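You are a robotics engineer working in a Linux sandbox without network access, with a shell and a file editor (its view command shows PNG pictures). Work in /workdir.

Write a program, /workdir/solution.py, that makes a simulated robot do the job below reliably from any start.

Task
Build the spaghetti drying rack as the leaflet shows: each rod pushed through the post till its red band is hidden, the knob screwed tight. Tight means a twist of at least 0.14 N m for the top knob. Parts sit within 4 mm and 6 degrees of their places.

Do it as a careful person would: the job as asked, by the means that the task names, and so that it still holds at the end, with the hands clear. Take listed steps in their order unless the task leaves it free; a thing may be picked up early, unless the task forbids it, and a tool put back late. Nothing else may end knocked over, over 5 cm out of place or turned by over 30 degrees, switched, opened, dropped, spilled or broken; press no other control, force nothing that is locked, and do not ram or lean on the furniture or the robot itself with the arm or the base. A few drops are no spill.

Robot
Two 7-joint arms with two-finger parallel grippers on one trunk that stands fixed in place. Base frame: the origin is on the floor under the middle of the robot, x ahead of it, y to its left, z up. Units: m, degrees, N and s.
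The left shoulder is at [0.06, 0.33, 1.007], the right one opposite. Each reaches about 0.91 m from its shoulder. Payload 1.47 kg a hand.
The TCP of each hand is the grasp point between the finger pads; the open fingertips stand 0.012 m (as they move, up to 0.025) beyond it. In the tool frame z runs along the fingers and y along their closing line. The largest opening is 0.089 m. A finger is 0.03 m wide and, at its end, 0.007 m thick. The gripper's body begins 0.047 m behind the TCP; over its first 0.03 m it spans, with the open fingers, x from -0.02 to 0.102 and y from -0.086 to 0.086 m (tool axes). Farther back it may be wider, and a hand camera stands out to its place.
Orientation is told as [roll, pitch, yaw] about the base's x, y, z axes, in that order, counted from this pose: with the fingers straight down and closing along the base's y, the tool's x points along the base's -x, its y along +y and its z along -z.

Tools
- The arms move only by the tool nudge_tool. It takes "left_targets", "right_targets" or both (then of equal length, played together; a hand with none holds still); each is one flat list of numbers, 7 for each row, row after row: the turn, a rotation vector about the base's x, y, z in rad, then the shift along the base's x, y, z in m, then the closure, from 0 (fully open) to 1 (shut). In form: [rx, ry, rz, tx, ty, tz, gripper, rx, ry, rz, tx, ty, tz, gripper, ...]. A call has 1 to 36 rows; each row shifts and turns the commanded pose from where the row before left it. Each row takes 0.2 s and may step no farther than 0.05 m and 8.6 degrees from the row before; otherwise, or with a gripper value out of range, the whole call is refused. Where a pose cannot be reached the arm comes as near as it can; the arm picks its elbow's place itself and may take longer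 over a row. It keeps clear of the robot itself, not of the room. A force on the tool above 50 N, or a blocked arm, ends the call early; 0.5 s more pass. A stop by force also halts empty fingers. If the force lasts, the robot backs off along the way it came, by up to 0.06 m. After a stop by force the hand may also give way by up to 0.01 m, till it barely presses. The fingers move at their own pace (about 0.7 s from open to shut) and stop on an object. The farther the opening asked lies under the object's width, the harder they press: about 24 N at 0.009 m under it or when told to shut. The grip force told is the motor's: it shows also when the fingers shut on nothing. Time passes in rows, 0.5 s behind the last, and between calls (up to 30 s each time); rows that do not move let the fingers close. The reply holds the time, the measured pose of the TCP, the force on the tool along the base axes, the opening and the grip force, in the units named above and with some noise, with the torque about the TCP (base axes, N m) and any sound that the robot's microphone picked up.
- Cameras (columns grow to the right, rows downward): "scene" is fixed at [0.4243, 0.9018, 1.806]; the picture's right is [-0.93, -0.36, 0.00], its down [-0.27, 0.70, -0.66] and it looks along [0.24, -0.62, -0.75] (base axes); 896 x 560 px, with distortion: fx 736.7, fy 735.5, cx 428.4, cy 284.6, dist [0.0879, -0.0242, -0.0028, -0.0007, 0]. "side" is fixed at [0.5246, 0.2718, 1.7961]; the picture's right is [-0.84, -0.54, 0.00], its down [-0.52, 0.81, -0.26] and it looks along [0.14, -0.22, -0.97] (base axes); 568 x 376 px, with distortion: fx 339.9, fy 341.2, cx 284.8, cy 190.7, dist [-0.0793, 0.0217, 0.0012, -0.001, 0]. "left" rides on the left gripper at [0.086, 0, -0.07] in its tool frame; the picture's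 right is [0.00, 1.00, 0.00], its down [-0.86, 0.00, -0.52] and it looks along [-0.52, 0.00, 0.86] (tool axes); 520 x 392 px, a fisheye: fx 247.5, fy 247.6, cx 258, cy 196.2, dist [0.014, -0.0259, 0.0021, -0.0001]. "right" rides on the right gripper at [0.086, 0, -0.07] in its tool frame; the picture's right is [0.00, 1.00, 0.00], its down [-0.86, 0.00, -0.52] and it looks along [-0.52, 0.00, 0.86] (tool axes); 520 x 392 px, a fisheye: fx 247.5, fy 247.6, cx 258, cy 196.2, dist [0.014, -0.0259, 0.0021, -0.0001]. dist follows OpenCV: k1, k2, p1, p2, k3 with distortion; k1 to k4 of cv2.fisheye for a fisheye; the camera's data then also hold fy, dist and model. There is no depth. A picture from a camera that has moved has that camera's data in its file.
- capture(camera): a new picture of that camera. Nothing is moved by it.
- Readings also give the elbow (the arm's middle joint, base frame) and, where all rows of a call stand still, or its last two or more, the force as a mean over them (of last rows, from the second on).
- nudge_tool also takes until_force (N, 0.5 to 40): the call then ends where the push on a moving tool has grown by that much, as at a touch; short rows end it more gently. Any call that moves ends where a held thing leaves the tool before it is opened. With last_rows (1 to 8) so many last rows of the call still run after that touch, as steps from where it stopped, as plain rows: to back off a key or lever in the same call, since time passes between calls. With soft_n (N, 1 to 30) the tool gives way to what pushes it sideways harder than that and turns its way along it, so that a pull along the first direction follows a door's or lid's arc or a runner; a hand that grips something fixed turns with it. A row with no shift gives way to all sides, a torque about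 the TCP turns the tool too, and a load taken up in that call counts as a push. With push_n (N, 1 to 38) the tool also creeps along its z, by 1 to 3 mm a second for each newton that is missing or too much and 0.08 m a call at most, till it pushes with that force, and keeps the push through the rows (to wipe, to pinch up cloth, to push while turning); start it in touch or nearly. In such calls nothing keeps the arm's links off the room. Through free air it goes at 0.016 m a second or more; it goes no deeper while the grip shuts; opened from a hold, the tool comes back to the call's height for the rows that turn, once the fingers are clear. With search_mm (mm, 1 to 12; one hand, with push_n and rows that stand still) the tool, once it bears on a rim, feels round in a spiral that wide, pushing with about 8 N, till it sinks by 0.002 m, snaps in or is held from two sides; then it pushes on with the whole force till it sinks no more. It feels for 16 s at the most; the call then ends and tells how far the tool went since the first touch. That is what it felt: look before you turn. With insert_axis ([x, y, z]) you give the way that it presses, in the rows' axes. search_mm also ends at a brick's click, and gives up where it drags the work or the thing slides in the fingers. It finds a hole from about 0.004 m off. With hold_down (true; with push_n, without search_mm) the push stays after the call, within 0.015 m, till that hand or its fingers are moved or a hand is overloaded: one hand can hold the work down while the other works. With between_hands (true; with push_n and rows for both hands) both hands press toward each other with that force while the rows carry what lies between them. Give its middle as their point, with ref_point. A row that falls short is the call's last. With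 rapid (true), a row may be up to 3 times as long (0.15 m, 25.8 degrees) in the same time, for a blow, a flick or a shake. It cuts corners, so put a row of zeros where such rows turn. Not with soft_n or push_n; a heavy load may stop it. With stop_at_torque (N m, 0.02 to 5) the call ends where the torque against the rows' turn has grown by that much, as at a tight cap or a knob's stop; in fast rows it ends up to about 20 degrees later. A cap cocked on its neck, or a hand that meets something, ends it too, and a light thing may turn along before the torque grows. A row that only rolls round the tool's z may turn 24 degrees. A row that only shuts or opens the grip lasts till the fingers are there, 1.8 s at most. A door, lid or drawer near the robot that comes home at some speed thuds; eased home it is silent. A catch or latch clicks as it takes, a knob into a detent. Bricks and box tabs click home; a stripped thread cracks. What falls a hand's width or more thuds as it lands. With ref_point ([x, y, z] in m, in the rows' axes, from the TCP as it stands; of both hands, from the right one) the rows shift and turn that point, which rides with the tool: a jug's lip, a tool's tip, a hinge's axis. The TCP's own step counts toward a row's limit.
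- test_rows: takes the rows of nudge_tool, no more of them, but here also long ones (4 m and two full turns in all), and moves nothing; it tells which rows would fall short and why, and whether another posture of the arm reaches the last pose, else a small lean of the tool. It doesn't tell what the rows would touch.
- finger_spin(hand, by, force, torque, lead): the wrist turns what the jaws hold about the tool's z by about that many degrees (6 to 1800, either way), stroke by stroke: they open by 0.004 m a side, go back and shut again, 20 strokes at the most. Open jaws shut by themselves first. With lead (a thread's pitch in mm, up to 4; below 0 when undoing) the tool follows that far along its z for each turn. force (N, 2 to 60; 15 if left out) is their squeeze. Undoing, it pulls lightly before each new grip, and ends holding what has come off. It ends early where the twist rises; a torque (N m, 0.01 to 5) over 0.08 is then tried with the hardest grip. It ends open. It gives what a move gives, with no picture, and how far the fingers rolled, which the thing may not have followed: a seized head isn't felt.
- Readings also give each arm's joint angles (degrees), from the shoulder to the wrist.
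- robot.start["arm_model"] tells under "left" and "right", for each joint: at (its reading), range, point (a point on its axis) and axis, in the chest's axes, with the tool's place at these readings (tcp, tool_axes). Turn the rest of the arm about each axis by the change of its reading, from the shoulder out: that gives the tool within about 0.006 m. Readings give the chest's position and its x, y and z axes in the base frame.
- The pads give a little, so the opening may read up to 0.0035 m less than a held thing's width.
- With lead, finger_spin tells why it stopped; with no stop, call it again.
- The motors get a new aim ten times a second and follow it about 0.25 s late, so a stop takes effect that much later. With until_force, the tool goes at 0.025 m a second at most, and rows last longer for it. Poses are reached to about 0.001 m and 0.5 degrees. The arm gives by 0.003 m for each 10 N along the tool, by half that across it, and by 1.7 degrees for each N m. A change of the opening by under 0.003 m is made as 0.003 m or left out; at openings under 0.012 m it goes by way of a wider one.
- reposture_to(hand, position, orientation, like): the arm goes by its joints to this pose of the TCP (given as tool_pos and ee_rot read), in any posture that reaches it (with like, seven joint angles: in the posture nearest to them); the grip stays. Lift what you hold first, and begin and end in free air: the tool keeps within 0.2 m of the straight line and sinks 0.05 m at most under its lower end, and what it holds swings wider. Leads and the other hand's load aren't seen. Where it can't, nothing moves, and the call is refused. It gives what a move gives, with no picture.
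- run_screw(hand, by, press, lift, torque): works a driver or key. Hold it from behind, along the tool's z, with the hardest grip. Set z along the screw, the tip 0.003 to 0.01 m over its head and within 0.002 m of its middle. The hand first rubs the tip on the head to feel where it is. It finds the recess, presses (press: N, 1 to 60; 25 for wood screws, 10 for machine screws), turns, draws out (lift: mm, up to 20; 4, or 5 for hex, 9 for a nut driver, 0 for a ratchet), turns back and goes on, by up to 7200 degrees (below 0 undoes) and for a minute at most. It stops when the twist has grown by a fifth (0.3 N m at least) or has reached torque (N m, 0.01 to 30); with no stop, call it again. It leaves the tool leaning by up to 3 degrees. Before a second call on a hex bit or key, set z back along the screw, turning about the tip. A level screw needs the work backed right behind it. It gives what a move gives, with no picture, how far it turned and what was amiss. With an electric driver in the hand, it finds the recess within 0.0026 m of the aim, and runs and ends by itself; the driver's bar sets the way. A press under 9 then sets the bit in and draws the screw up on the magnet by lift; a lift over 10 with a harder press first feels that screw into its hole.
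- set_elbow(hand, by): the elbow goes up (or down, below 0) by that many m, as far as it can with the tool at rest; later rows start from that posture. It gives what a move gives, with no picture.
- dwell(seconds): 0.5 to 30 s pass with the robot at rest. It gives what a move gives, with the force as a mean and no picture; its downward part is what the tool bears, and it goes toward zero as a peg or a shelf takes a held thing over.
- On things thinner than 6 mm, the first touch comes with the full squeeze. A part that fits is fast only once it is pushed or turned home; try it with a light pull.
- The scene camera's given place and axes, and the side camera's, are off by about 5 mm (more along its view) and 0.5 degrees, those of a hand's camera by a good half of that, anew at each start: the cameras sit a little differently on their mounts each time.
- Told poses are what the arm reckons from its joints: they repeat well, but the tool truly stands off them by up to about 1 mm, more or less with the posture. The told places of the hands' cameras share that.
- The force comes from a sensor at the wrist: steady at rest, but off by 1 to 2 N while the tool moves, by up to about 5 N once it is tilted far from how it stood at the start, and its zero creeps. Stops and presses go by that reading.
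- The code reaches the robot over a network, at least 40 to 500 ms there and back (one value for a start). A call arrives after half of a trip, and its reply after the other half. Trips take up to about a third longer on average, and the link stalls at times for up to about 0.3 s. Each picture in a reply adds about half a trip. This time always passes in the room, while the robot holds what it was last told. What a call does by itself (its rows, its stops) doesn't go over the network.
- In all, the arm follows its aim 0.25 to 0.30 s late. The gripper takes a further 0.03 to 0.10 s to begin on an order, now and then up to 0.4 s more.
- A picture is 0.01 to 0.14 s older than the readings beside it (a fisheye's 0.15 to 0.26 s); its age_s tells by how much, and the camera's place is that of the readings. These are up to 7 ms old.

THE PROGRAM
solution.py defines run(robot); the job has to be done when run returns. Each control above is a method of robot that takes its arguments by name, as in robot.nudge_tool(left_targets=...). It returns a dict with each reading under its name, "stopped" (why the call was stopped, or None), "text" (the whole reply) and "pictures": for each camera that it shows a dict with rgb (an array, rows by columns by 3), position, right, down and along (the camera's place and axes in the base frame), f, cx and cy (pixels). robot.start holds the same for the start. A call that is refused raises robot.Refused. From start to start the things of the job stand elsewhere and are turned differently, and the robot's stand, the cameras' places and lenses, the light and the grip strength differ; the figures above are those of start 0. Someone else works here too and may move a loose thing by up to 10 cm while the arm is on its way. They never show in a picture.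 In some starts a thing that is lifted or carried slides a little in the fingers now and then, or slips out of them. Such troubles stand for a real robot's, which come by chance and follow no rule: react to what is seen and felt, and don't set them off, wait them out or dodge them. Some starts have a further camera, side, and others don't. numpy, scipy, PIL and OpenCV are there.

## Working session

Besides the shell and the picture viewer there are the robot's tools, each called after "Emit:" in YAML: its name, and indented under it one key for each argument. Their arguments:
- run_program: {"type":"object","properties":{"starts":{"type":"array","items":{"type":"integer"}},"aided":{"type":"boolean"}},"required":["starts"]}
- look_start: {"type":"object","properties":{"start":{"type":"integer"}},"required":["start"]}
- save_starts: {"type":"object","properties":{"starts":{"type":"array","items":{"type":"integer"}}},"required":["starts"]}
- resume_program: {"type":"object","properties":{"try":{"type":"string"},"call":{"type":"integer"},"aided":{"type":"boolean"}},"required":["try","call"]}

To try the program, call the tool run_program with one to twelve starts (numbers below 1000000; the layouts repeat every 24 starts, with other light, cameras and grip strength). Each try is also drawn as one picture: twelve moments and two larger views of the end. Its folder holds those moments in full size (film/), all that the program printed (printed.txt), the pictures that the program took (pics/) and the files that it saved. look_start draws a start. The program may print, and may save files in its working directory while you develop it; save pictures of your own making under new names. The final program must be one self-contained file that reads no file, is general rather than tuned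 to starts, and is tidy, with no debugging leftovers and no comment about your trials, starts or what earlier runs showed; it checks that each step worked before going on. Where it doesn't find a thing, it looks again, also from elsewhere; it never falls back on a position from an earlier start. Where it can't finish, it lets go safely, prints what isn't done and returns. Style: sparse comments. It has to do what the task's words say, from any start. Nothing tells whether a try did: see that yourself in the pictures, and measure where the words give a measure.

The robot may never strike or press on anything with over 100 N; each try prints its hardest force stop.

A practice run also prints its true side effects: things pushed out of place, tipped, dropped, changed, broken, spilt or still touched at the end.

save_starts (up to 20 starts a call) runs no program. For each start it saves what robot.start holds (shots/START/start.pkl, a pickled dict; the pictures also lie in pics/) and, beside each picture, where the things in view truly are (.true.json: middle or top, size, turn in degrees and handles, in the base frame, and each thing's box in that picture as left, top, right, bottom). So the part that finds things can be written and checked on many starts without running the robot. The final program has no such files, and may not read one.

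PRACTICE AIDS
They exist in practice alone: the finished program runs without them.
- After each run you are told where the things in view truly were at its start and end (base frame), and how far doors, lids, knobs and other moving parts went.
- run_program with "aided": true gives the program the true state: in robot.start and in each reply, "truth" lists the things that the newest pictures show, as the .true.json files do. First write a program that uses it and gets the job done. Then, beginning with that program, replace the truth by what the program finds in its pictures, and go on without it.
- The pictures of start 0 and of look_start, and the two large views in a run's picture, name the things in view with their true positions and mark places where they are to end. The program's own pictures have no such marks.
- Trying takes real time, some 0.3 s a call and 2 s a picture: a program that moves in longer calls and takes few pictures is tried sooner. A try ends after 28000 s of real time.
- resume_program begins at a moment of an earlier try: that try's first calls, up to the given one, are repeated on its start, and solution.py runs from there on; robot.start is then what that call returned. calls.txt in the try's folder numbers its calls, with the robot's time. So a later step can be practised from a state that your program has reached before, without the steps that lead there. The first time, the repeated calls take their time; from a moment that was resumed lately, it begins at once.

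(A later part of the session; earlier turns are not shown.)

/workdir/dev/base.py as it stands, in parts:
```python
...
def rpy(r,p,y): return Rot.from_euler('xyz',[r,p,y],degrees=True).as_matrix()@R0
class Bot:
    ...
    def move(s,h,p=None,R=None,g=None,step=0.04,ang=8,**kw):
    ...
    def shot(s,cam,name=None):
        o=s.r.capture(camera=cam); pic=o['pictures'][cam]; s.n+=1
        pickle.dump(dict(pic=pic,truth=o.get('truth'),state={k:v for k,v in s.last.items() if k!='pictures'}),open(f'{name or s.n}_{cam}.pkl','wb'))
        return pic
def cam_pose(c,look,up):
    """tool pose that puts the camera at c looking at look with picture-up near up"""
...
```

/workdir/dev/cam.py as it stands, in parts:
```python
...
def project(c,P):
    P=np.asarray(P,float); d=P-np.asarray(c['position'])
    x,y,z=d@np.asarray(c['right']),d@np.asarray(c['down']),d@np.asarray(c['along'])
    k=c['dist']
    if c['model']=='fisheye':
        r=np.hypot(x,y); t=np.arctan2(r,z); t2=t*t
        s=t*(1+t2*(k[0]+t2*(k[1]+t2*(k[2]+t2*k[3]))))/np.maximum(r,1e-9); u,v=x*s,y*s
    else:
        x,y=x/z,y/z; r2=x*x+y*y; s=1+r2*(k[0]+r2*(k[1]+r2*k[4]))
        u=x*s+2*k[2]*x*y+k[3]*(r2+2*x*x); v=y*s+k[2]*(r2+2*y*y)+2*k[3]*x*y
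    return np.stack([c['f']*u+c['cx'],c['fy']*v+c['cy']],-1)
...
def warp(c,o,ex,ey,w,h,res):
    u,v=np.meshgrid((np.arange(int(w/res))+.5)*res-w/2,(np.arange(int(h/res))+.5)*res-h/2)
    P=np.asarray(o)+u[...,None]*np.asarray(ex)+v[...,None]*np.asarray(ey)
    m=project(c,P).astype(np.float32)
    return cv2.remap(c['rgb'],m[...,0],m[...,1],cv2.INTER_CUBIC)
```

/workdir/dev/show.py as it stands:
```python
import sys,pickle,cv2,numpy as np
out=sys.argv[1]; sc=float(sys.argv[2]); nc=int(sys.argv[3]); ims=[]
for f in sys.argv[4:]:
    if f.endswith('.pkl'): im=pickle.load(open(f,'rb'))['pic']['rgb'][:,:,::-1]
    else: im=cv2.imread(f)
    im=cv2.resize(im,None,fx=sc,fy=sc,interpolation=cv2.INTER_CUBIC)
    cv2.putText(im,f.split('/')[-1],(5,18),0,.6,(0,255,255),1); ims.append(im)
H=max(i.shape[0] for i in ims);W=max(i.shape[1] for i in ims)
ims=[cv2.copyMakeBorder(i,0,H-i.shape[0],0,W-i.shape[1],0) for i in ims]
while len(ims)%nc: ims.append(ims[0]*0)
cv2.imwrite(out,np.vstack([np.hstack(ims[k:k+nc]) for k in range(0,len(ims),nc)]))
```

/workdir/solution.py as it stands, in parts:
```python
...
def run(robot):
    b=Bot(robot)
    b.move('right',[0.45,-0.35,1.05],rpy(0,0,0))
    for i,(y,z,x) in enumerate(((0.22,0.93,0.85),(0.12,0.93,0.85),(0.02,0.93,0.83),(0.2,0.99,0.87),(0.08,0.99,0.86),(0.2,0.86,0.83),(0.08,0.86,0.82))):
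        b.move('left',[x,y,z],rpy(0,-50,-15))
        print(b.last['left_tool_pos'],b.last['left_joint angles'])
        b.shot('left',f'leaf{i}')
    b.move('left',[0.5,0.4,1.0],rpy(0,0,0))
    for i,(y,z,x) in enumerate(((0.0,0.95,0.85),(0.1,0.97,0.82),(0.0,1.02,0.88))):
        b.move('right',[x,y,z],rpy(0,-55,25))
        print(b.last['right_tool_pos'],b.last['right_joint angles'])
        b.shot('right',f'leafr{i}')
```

View /workdir/dev/v/a.png

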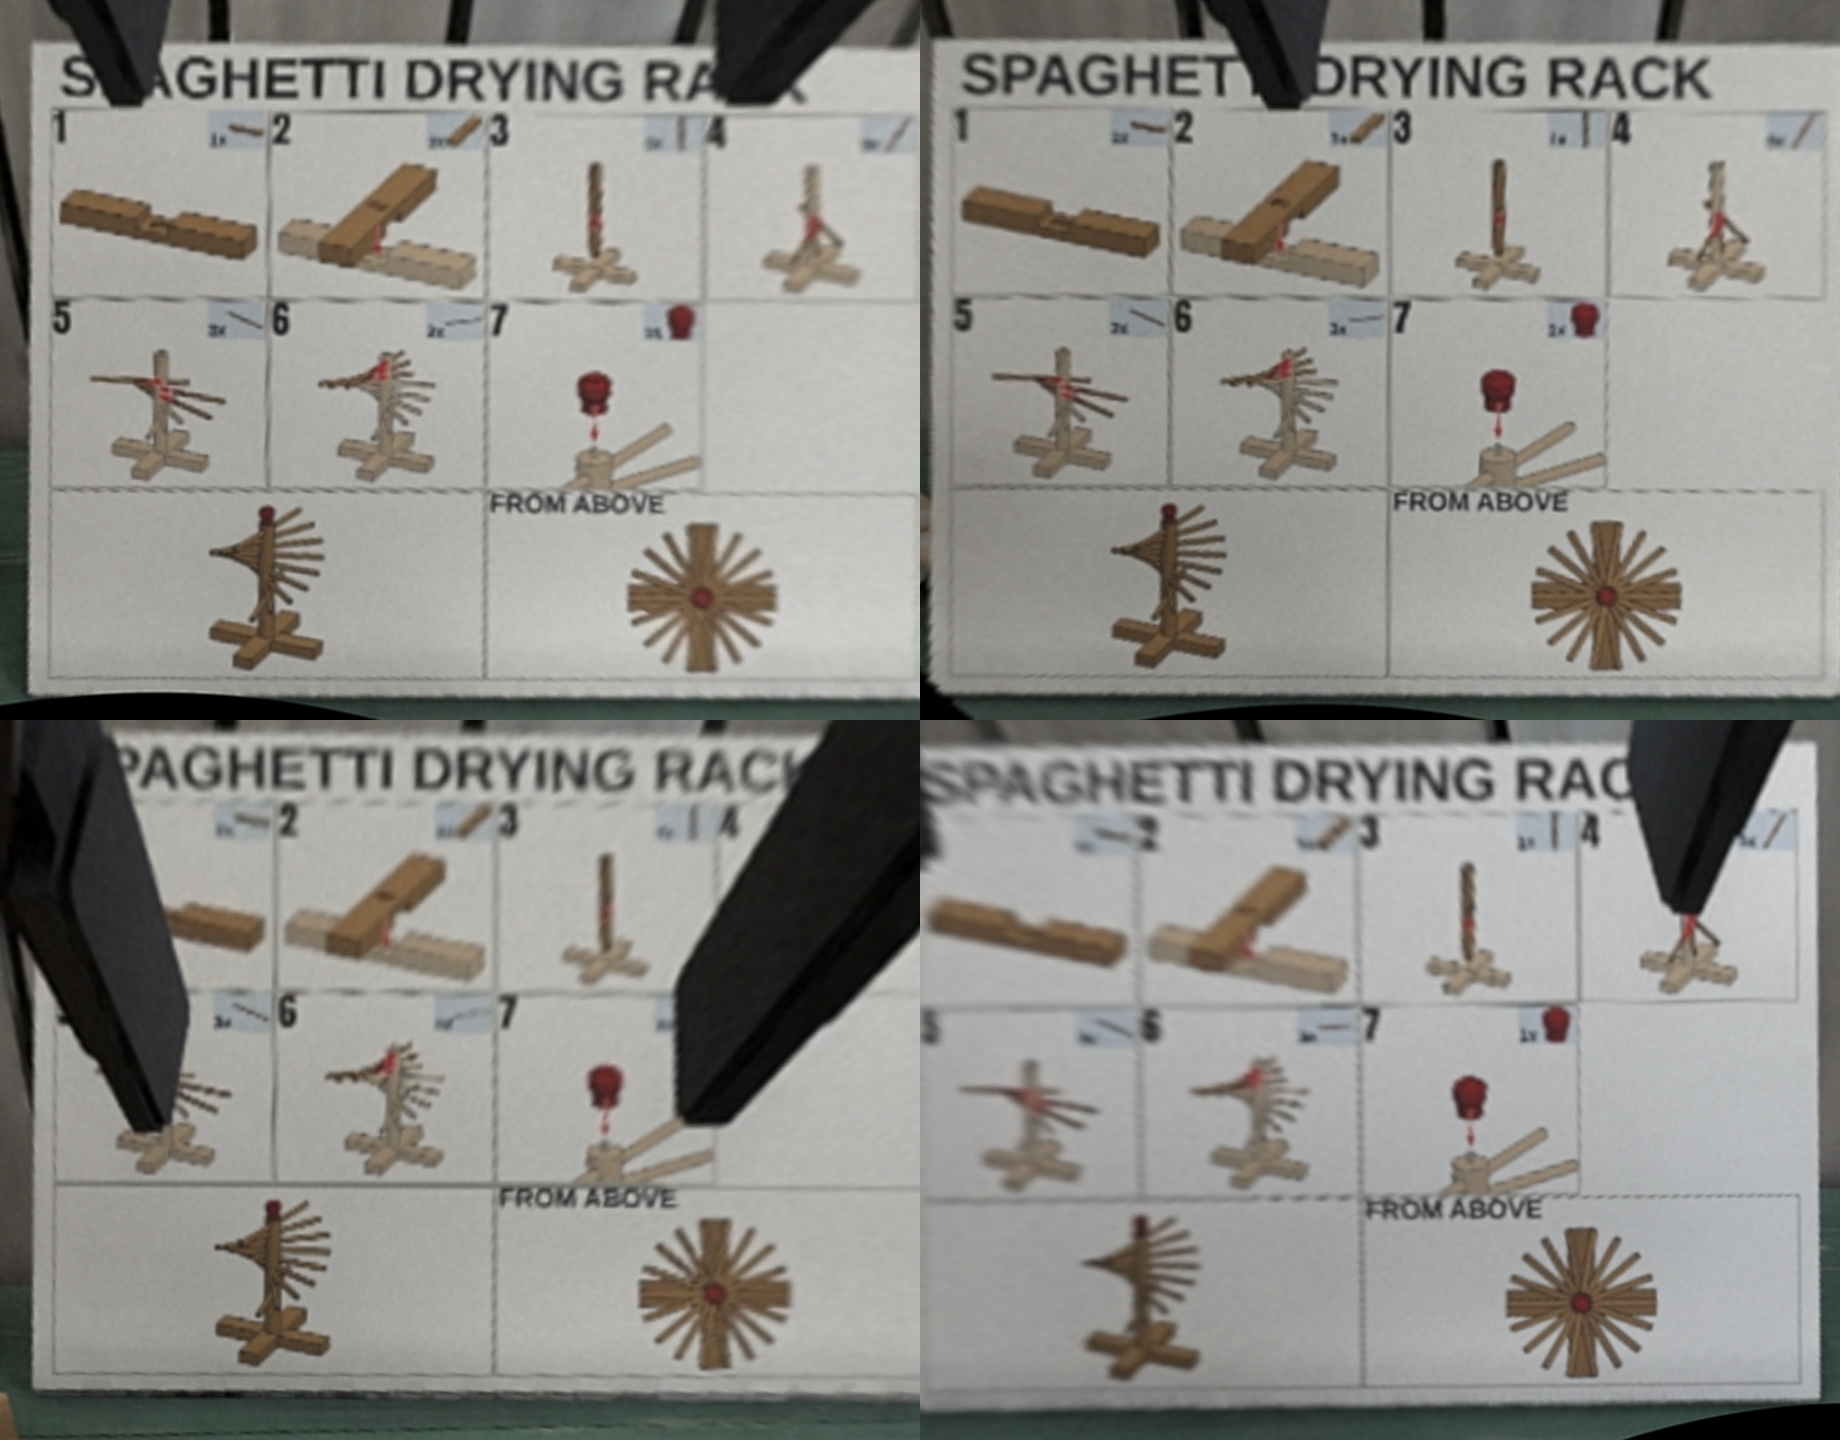

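```bash
cd /workdir
cd dev; cat > truth.py <<'E'
import json,pickle,numpy as np
def S(i): return pickle.load(open(f'/workdir/shots/{i}/start.pkl','rb'))
def T(i):
    d=S(i); out={}
    for c in d['pictures']:
        for t in json.load(open(f'/workdir/shots/{i}/pics/000_{c}.true.json'))['things']:
            if 'centre' in t: out[(t['name'],tuple(t['centre']))]=t
    r={}
    for (k,_),t in out.items(): r.setdefault(k,[]).append(t)
    return r
E
python3 - <<'E'
from truth import *
from cam import *
import collections
sz=collections.defaultdict(set)
for i in range(40):
    t=T(i)
    for k,v in t.items():
        for x in v: sz[k].add(tuple(x.get('size',())))
print(dict(sz))
for i in range(24,40):
    a,b=T(i),T(i-24)
    print(i,list(S(i)['pictures']),[(a[k][0]['centre'],b[k][0]['centre']) for k in ('lower foot','top knob')],S(i)['pictures']['scene']['position'],S(i)['left_tool_pos'],{k:S(i)['pictures']['left'][k] for k in ('f','cx','cy','dist')},S(i)['pictures']['left']['rgb'].shape)
ims=[]
for i in range(24):
    c=S(i)['pictures']['scene']
    im=warp(c,[.75,.1,.75],[0,-1,0],[-1,0,0],1.2,.7,.0026)[:,:,::-1].copy()
    for x in (.5,.6,.7,.8,.9): cv2.line(im,(0,int((1.1-x)/.0026)),(12,int((1.1-x)/.0026)),(0,255,255))
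    cv2.line(im,(int(.7/.0026),255),(int(.7/.0026),270),(0,255,255))
    cv2.putText(im,str(i),(15,20),0,.7,(0,255,255),2); ims.append(im)
cv2.imwrite('v/a.png',np.vstack([np.hstack(ims[k:k+4]) for k in range(0,24,4)]))
E
```

```text
{'lower foot': {(0.26, 0.046, 0.028)}, 'upper foot': {(0.26, 0.046, 0.028)}, 'rack post': {(0.036, 0.036, 0.323)}, 'drying rod': {(0.26, 0.012, 0.012)}, 'top knob': {(0.034, 0.034, 0.037)}, 'rod board': {(0.28, 0.24, 0.026)}, 'post board': {(0.19, 0.34, 0.022)}, 'tumbler': {(0.08, 0.078, 0.092)}, 'bread roll': {()}, 'bread plate': {(0.16, 0.158, 0.02)}}
24 ['scene', 'right', 'left', 'side'] [([0.714, 0.094, 0.754], [0.714, 0.094, 0.754]), ([0.542, 0.214, 0.758], [0.542, 0.214, 0.758])] [ 0.2023 -0.6723  1.6964] [0.4355, 0.156, 1.0465] {'f': 247.5, 'cx': 258.0, 'cy': 196.2, 'dist': array([ 0.014 , -0.0259,  0.0021, -0.0001])} (392, 520, 3)
25 ['scene', 'right', 'left', 'side'] [([0.726, 0.092, 0.754], [0.726, 0.092, 0.754]), ([0.551, 0.281, 0.766], [0.551, 0.281, 0.766])] [ 0.486  -0.6351  1.4704] [0.4205, 0.1947, 1.0733] {'f': 247.5, 'cx': 258.0, 'cy': 196.2, 'dist': array([ 0.014 , -0.0259,  0.0021, -0.0001])} (392, 520, 3)
26 ['scene', 'right', 'left', 'side'] [([0.719, 0.102, 0.754], [0.719, 0.102, 0.754]), ([0.547, 0.326, 0.766], [0.547, 0.326, 0.766])] [ 0.388  -0.861   1.6021] [0.4195, 0.1957, 1.0621] {'f': 247.5, 'cx': 258.0, 'cy': 196.2, 'dist': array([ 0.014 , -0.0259,  0.0021, -0.0001])} (392, 520, 3)
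27 ['scene', 'right', 'left', 'side'] [([0.735, 0.121, 0.754], [0.735, 0.121, 0.754]), ([0.524, 0.339, 0.766], [0.524, 0.339, 0.766])] [ 0.5285 -0.636   1.5561] [0.424, 0.1851, 1.061] {'f': 247.5, 'cx': 258.0, 'cy': 196.2, 'dist': array([ 0.014 , -0.0259,  0.0021, -0.0001])} (392, 520, 3)
28 ['scene', 'right', 'left', 'side'] [([0.704, 0.117, 0.754], [0.704, 0.117, 0.754]), ([0.534, 0.354, 0.766], [0.534, 0.354, 0.766])] [ 0.2403 -0.643   1.7455] [0.3762, 0.1089, 1.0735] {'f': 247.5, 'cx': 258.0, 'cy': 196.2, 'dist': array([ 0.014 , -0.0259,  0.0021, -0.0001])} (392, 520, 3)
29 ['scene', 'right', 'left', 'side'] [([0.737, -0.006, 0.754], [0.737, -0.006, 0.754]), ([0.564, 0.27, 0.766], [0.564, 0.27, 0.766])] [ 0.4629 -0.8525  1.3726] [0.4451, 0.1274, 0.9972] {'f': 247.5, 'cx': 258.0, 'cy': 196.2, 'dist': array([ 0.014 , -0.0259,  0.0021, -0.0001])} (392, 520, 3)
30 ['scene', 'right', 'left', 'side'] [([0.727, 0.044, 0.754], [0.727, 0.044, 0.754]), ([0.547, 0.225, 0.766], [0.547, 0.225, 0.766])] [0.5209 0.7911 1.4316] [0.4325, 0.1658, 1.0755] {'f': 247.5, 'cx': 258.0, 'cy': 196.2, 'dist': array([ 0.014 , -0.0259,  0.0021, -0.0001])} (392, 520, 3)
31 ['scene', 'right', 'left', 'side'] [([0.708, 0.097, 0.754], [0.708, 0.097, 0.754]), ([0.544, 0.208, 0.758], [0.544, 0.208, 0.758])] [0.2649 0.6164 1.519 ] [0.439, 0.1452, 1.0108] {'f': 247.5, 'cx': 258.0, 'cy': 196.2, 'dist': array([ 0.014 , -0.0259,  0.0021, -0.0001])} (392, 520, 3)
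32 ['scene', 'right', 'left', 'side'] [([0.766, 0.075, 0.754], [0.766, 0.075, 0.754]), ([0.607, 0.165, 0.758], [0.607, 0.165, 0.758])] [ 0.4035 -0.6828  1.8005] [0.3793, 0.097, 1.0709] {'f': 247.5, 'cx': 258.0, 'cy': 196.2, 'dist': array([ 0.014 , -0.0259,  0.0021, -0.0001])} (392, 520, 3)
33 ['scene', 'right', 'left', 'side'] [([0.733, 0.104, 0.754], [0.733, 0.104, 0.754]), ([0.531, 0.334, 0.766], [0.531, 0.334, 0.766])] [ 0.1824 -0.6534  1.6805] [0.4105, 0.2139, 1.029] {'f': 247.5, 'cx': 258.0, 'cy': 196.2, 'dist': array([ 0.014 , -0.0259,  0.0021, -0.0001])} (392, 520, 3)
34 ['scene', 'right', 'left', 'side'] [([0.732, 0.002, 0.754], [0.732, 0.002, 0.754]), ([0.567, 0.27, 0.766], [0.567, 0.27, 0.766])] [0.547  0.7163 1.4067] [0.4473, 0.1192, 0.9886] {'f': 247.5, 'cx': 258.0, 'cy': 196.2, 'dist': array([ 0.014 , -0.0259,  0.0021, -0.0001])} (392, 520, 3)
35 ['scene', 'right', 'left', 'side'] [([0.717, 0.087, 0.754], [0.717, 0.087, 0.754]), ([0.548, 0.335, 0.766], [0.548, 0.335, 0.766])] [0.3998 0.8025 1.3775] [0.433, 0.1631, 1.0629] {'f': 247.5, 'cx': 258.0, 'cy': 196.2, 'dist': array([ 0.014 , -0.0259,  0.0021, -0.0001])} (392, 520, 3)
36 ['scene', 'right', 'left', 'side'] [([0.733, 0.045, 0.754], [0.733, 0.045, 0.754]), ([0.536, 0.219, 0.766], [0.536, 0.219, 0.766])] [0.5246 0.6414 1.5513] [0.4393, 0.1457, 1.0638] {'f': 247.5, 'cx': 258.0, 'cy': 196.2, 'dist': array([ 0.014 , -0.0259,  0.0021, -0.0001])} (392, 520, 3)
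37 ['scene', 'right', 'left', 'side'] [([0.732, 0.181, 0.754], [0.732, 0.181, 0.754]), ([0.54, 0.41, 0.766], [0.54, 0.41, 0.766])] [ 0.3166 -0.5923  1.7715] [0.4043, 0.2254, 1.0943] {'f': 247.5, 'cx': 258.0, 'cy': 196.2, 'dist': array([ 0.014 , -0.0259,  0.0021, -0.0001])} (392, 520, 3)
38 ['scene', 'right', 'left', 'side'] [([0.713, 0.05, 0.754], [0.713, 0.05, 0.754]), ([0.523, 0.254, 0.766], [0.523, 0.254, 0.766])] [ 0.5543 -0.5526  1.6586] [0.4508, 0.1045, 1.0106] {'f': 247.5, 'cx': 258.0, 'cy': 196.2, 'dist': array([ 0.014 , -0.0259,  0.0021, -0.0001])} (392, 520, 3)
39 ['scene', 'right', 'left', 'side'] [([0.729, 0.141, 0.754], [0.729, 0.141, 0.754]), ([0.554, 0.323, 0.766], [0.554, 0.322, 0.766])] [ 0.3061 -0.7502  1.6836] [0.4059, 0.2225, 1.0877] {'f': 247.5, 'cx': 258.0, 'cy': 196.2, 'dist': array([ 0.014 , -0.0259,  0.0021, -0.0001])} (392, 520, 3)
```

View /workdir/dev/v/a.png

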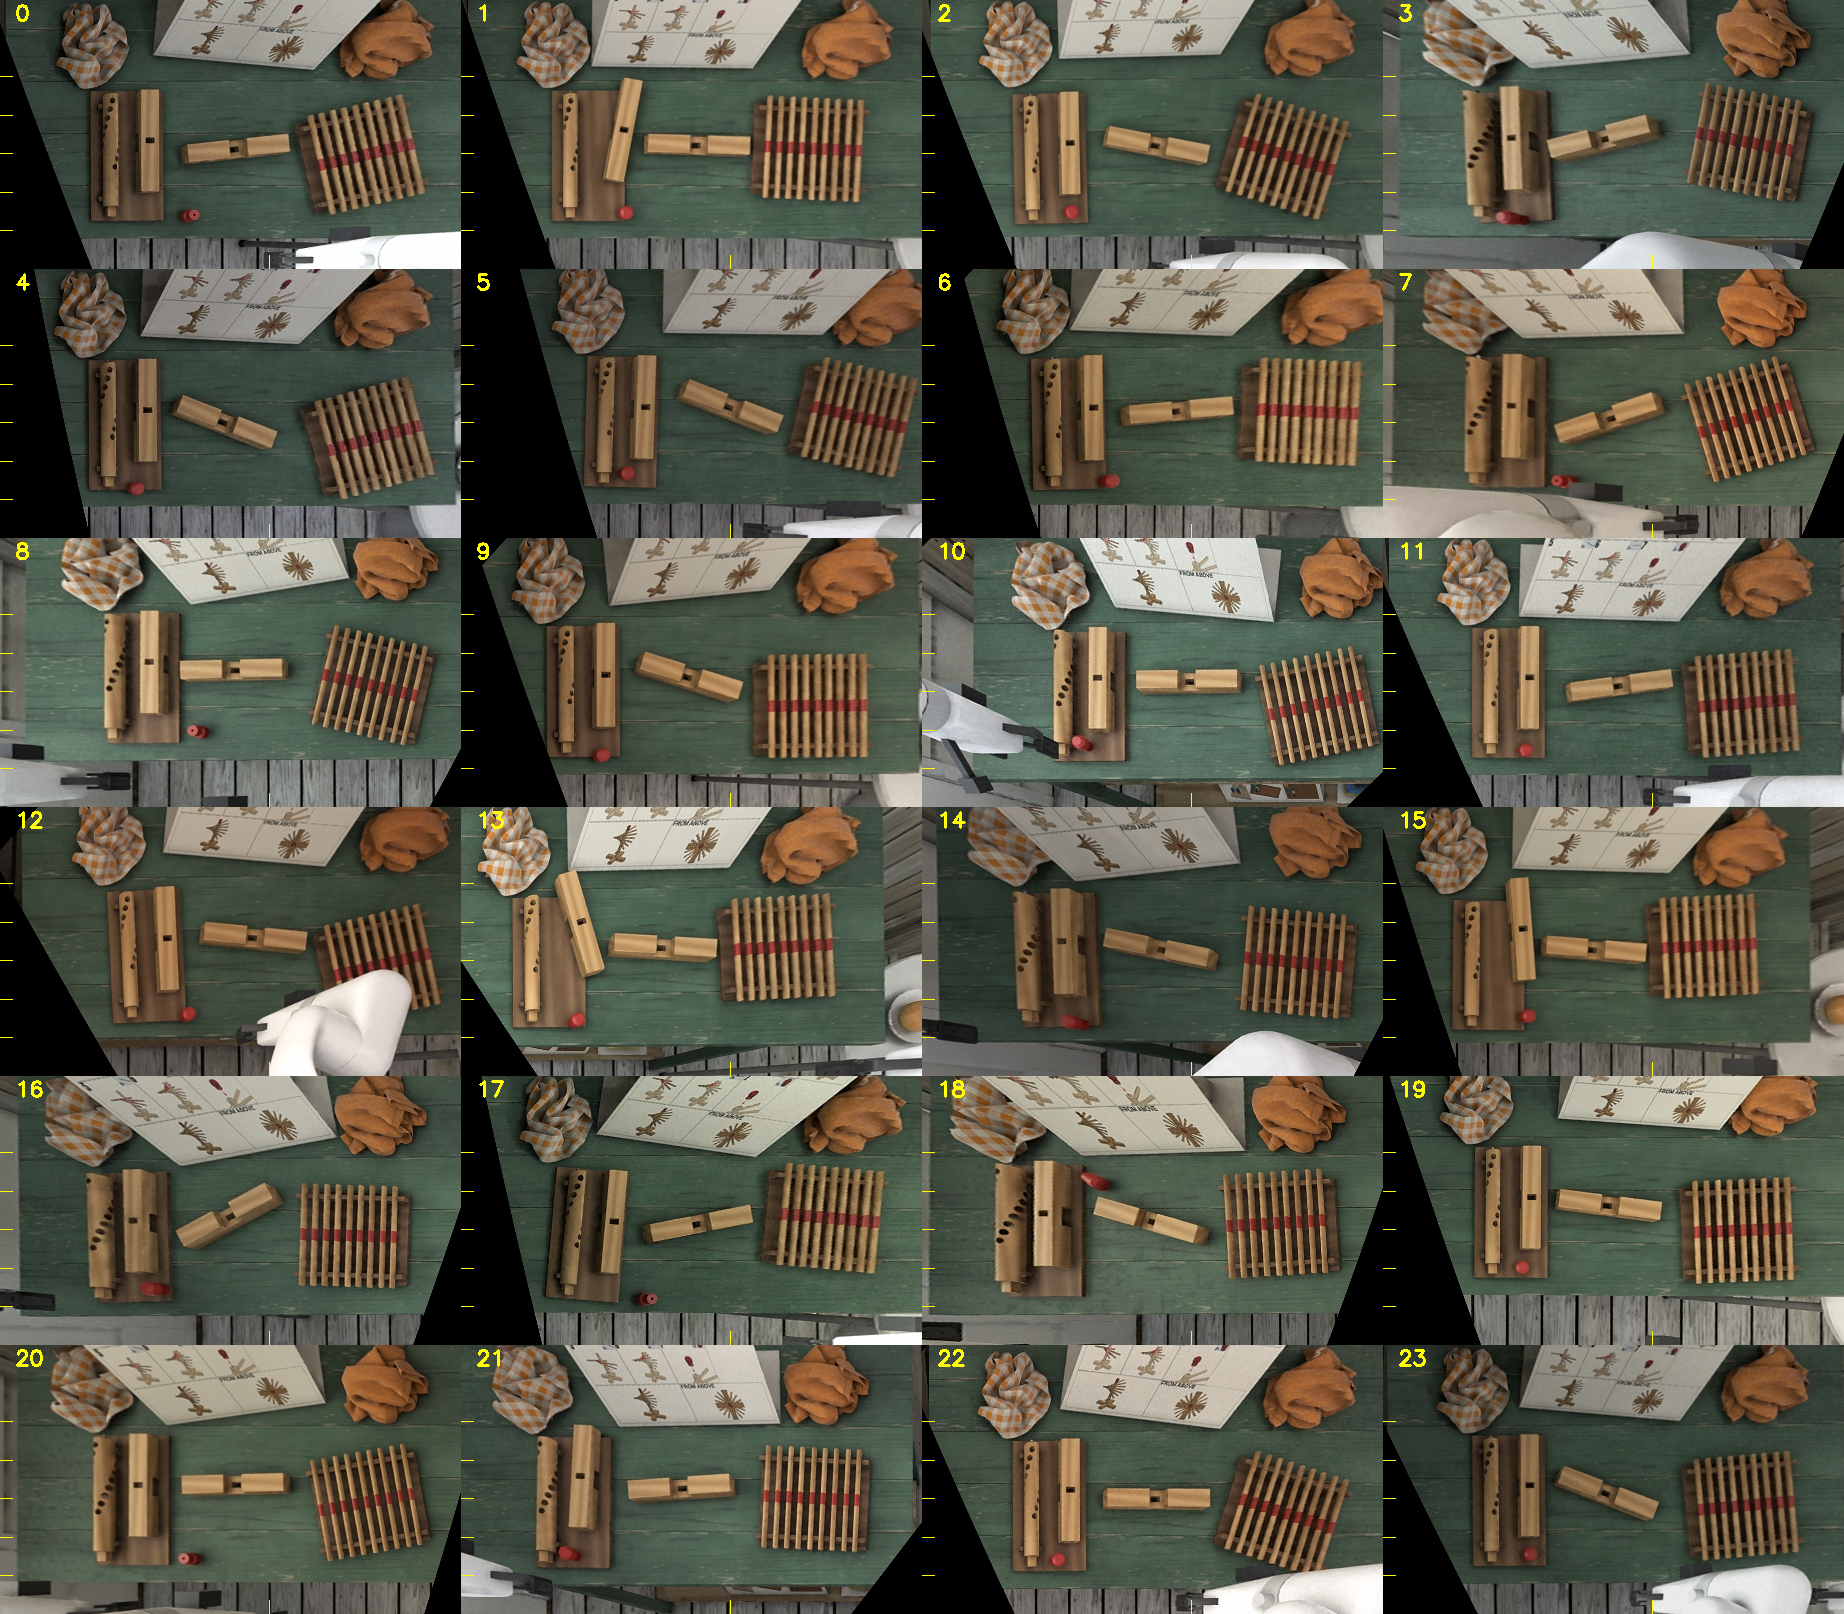

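```bash
cd /workdir; cat dev/base.py > solution.py; cat >> solution.py <<'E'
def run(robot):
    b=Bot(robot)
    def view(h,name,c,look,up):
        p,R=cam_pose(np.array(c,float),look,up)
        b.move(h,p,R); 
        print(name,np.round(p,3),b.last[h+'_tool_pos'],b.last[h+'_joint angles'])
        b.shot(h,name)
    def at(h,name,p,R,g=None):
        b.move(h,p,R,g)
        print(name,np.round(p,3),b.last[h+'_tool_pos'],b.last[h+'_joint angles'])
        b.shot(h,name)
    b.move('right',[0.45,-0.35,1.05],rpy(0,0,0))
    at('left','lf0',[0.72,0.094,0.84],rpy(0,0,0))
    at('left','lf1',[0.76,0.094,0.81],rpy(0,-10,0))
    at('left','lf2',[0.73,0.094,0.80],rpy(0,-35,0))
    at('left','lf3',[0.72,0.08,0.82],rpy(0,0,-60))
    at('left','lf4',[0.72,0.05,0.81],rpy(0,0,-90))
    at('left','uf0',[0.73,0.325,0.84],rpy(0,0,-90))
    at('left','uf1',[0.76,0.325,0.815],rpy(0,-10,0))
    at('left','uf2',[0.72,0.36,0.82],rpy(0,-25,-90))
    at('left','p0',[0.57,0.42,0.83],rpy(0,0,-90))
    at('left','p1',[0.70,0.41,0.83],rpy(0,0,-90))
    at('left','p2',[0.79,0.41,0.84],rpy(0,0,-90))
    at('left','p3',[0.82,0.43,0.83],rpy(0,-20,-70))
    at('left','p4',[0.80,0.42,0.83],rpy(0,-10,0))
    at('left','p5',[0.70,0.42,0.82],rpy(0,0,0))
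    at('left','p6',[0.60,0.42,0.82],rpy(0,0,0))
    at('left','p7',[0.54,0.42,0.82],rpy(0,-35,0))
    at('left','p8',[0.56,0.45,0.81],rpy(0,-35,-70))
    b.move('left',[0.54,0.25,0.87],rpy(0,0,0))
    at('left','k0',[0.56,0.214,0.81],rpy(0,0,0))
    at('left','k1',[0.53,0.214,0.81],rpy(0,-30,0))
    b.move('left',[0.5,0.4,1.0],rpy(0,0,0))
    at('right','r0',[0.70,-0.23,0.84],rpy(0,0,0))
    at('right','r1',[0.60,-0.23,0.81],rpy(0,0,0))
    at('right','r2',[0.56,-0.23,0.81],rpy(0,-30,0))
    at('right','r3',[0.60,-0.14,0.81],rpy(0,0,90))
    at('right','r4',[0.69,-0.14,0.81],rpy(0,0,90))
    for g in (0,.3,.6,.8,1): at('right',f'g{g}',[0.62,-0.0,0.82],rpy(0,0,60),g)
E
```

```text
(no output)
```

Emit:
run_program:
  starts: [24]

```text
start 24: the program ran to its end; ended at 69 s after 61 calls; force stops 0; side effects: none; picture: runs/005_start24/film.png
truly, at the start (base frame, m): lower foot middle [0.714, 0.094, 0.754], turned -84.0 degrees; upper foot middle [0.732, 0.325, 0.762], turned 0.0 degrees; rack post middle [0.701, 0.421, 0.766], turned -90.0 degrees; drying rod middle [0.671, -0.12, 0.766], turned 13.0 degrees; drying rod middle [0.677, -0.148, 0.766], turned 13.0 degrees; drying rod middle [0.684, -0.176, 0.766], turned 13.0 degrees; drying rod middle [0.69, -0.205, 0.766], turned 13.0 degrees; drying rod middle [0.697, -0.234, 0.766], turned 13.0 degrees; drying rod middle [0.703, -0.261, 0.766], turned 13.0 degrees; drying rod middle [0.71, -0.289, 0.766], turned 13.0 degrees; drying rod middle [0.716, -0.319, 0.766], turned 13.0 degrees; drying rod middle [0.723, -0.346, 0.766], turned 13.0 degrees; top knob middle [0.542, 0.214, 0.758], turned 117.0 degrees; tumbler middle [0.416, -0.764, 0.674], turned 180.0 degrees
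truly, at the end (base frame, m): lower foot middle [0.714, 0.094, 0.754], turned -84.0 degrees; upper foot middle [0.732, 0.325, 0.762], turned 0.0 degrees; rack post middle [0.701, 0.421, 0.766], turned -90.0 degrees; drying rod middle [0.671, -0.12, 0.766], turned 13.0 degrees; drying rod middle [0.677, -0.148, 0.766], turned 13.0 degrees; drying rod middle [0.684, -0.176, 0.766], turned 13.0 degrees; drying rod middle [0.69, -0.205, 0.766], turned 13.0 degrees; drying rod middle [0.697, -0.234, 0.766], turned 13.0 degrees; drying rod middle [0.703, -0.261, 0.766], turned 13.0 degrees; drying rod middle [0.71, -0.289, 0.766], turned 13.0 degrees; drying rod middle [0.716, -0.319, 0.766], turned 13.0 degrees; drying rod middle [0.723, -0.346, 0.766], turned 13.0 degrees; top knob middle [0.542, 0.214, 0.758], turned 117.0 degrees; rod board middle [0.697, -0.233, 0.753], turned -77.0 degrees; post board middle [0.7, 0.37, 0.751], turned -90.0 degrees; rack leaflet middle [1.041, 0.08, 0.873], turned -95.0 degrees
6.4, -23.7, 98.0, 3.3, 6.6, -153.5]
lf3 [0.72 0.08 0.82] [0.7228, 0.0849, 0.8155] [-17.0, 78.4, 79.5, 67.2, -79.5, 76.1, -175.5]
lf4 [0.72 0.05 0.81] [0.7226, 0.0842, 0.8143] [-17.5, 84.6, 88.7, 66.8, -88.9, 82.1, -175.5]
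uf0 [0.73  0.325 0.84 ] [0.7227, 0.0842, 0.8146] [-17.5, 84.6, 88.6, 66.8, -88.9, 82.1, -175.4]
uf1 [0.76  0.325 0.815] [0.7601, 0.3244, 0.8155] [-39.0, 84.4, 88.8, 69.7, -89.2, 82.2, -148.8]
uf2 [0.72 0.36 0.82] [0.749, 0.3339, 0.8169] [-46.2, 88.0, 92.5, 75.6, -87.3, 79.2, -175.6]
p0 [0.57 0.42 0.83] [0.7485, 0.3352, 0.8169] [-46.3, 88.0, 92.4, 75.6, -87.3, 79.1, -175.6]
p1 [0.7  0.41 0.83] [0.7485, 0.3352, 0.8169] [-46.3, 88.0, 92.4, 75.6, -87.3, 79.2, -175.6]
p2 [0.79 0.41 0.84] [0.7485, 0.3352, 0.8169] [-46.3, 88.0, 92.4, 75.6, -87.3, 79.2, -175.6]
p3 [0.82 0.43 0.83] [0.7485, 0.3352, 0.8169] [-46.3, 88.0, 92.4, 75.6, -87.3, 79.2, -175.6]
p4 [0.8  0.42 0.83] [0.7999, 0.4197, 0.8299] [-33.0, 84.7, 89.6, 46.7, -88.2, 83.3, -166.1]
p5 [0.7  0.42 0.82] [0.6996, 0.4207, 0.8197] [-50.4, 83.1, 90.7, 74.4, -83.8, 92.3, -155.5]
p6 [0.6  0.42 0.82] [0.6006, 0.4193, 0.8209] [-69.5, 84.0, 94.3, 102.5, -83.2, 93.3, -146.7]
p7 [0.54 0.42 0.82] [0.5399, 0.4202, 0.8194] [-104.5, 94.2, 87.8, 143.2, -117.4, 65.2, -136.4]
p8 [0.56 0.45 0.81] [0.5602, 0.4495, 0.8101] [-32.0, 54.1, 1.3, 73.3, -143.1, -65.5, -121.1]
k0 [0.56  0.214 0.81 ] [0.5602, 0.2132, 0.8102] [28.7, 51.6, -30.1, 72.7, -153.7, -62.5, -4.4]
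k1 [0.53  0.214 0.81 ] [0.5294, 0.2147, 0.81] [47.1, 22.1, -36.0, 120.5, -157.8, -12.9, -3.7]
r0 [ 0.7  -0.23  0.84] [0.6994, -0.2299, 0.8394] [-140.3, -53.1, 131.5, 75.5, 40.0, 68.8, 168.7]
r1 [ 0.6  -0.23  0.81] [0.6003, -0.2302, 0.811] [-123.6, -40.0, 126.9, 106.8, 39.7, 53.7, 164.8]
r2 [ 0.56 -0.23  0.81] [0.5598, -0.2304, 0.8106] [-122.5, -21.5, 145.6, 135.8, 69.8, -1.7, 137.4]
r3 [ 0.6  -0.14  0.81] [0.6011, -0.1406, 0.8097] [-131.4, -35.5, 146.0, 101.7, 24.8, 50.3, 93.3]
r4 [ 0.69 -0.14  0.81] [0.69, -0.1395, 0.8098] [-143.1, -51.6, 148.8, 73.1, 27.4, 62.9, 93.0]
g0 [ 0.62 -0.    0.82] [0.6203, -0.0005, 0.8204] [-125.5, -50.0, 144.2, 76.4, 29.9, 62.8, 135.1]
g0.3 [ 0.62 -0.    0.82] [0.6198, -0.0001, 0.8197] [-125.8, -50.1, 144.4, 76.3, 30.2, 63.1, 134.9]
g0.6 [ 0.62 -0.    0.82] [0.6189, 0.0007, 0.8195] [-125.6, -50.0, 144.4, 76.4, 30.2, 63.0, 135.0]
g0.8 [ 0.62 -0.    0.82] [0.6211, 0.0001, 0.8204] [-126.0, -50.3, 144.4, 75.7, 30.2, 63.4, 134.9]
g1 [ 0.62 -0.    0.82] [0.6199, -0.0005, 0.8206] [-125.7, -50.0, 144.3, 76.3, 30.2, 63.2, 134.4]
```

```bash
cd /workdir/runs/005_start24; python3 ../../dev/show.py ../../dev/v/a.png 1.2 3 lf[0-3]*.pkl uf1*.pkl p[4-8]*.pkl k*.pkl;  python3 ../../dev/show.py ../../dev/v/b.png 1.2 3 r[1-4]*.pkl g*.pkl
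```

```text
(no output)
```

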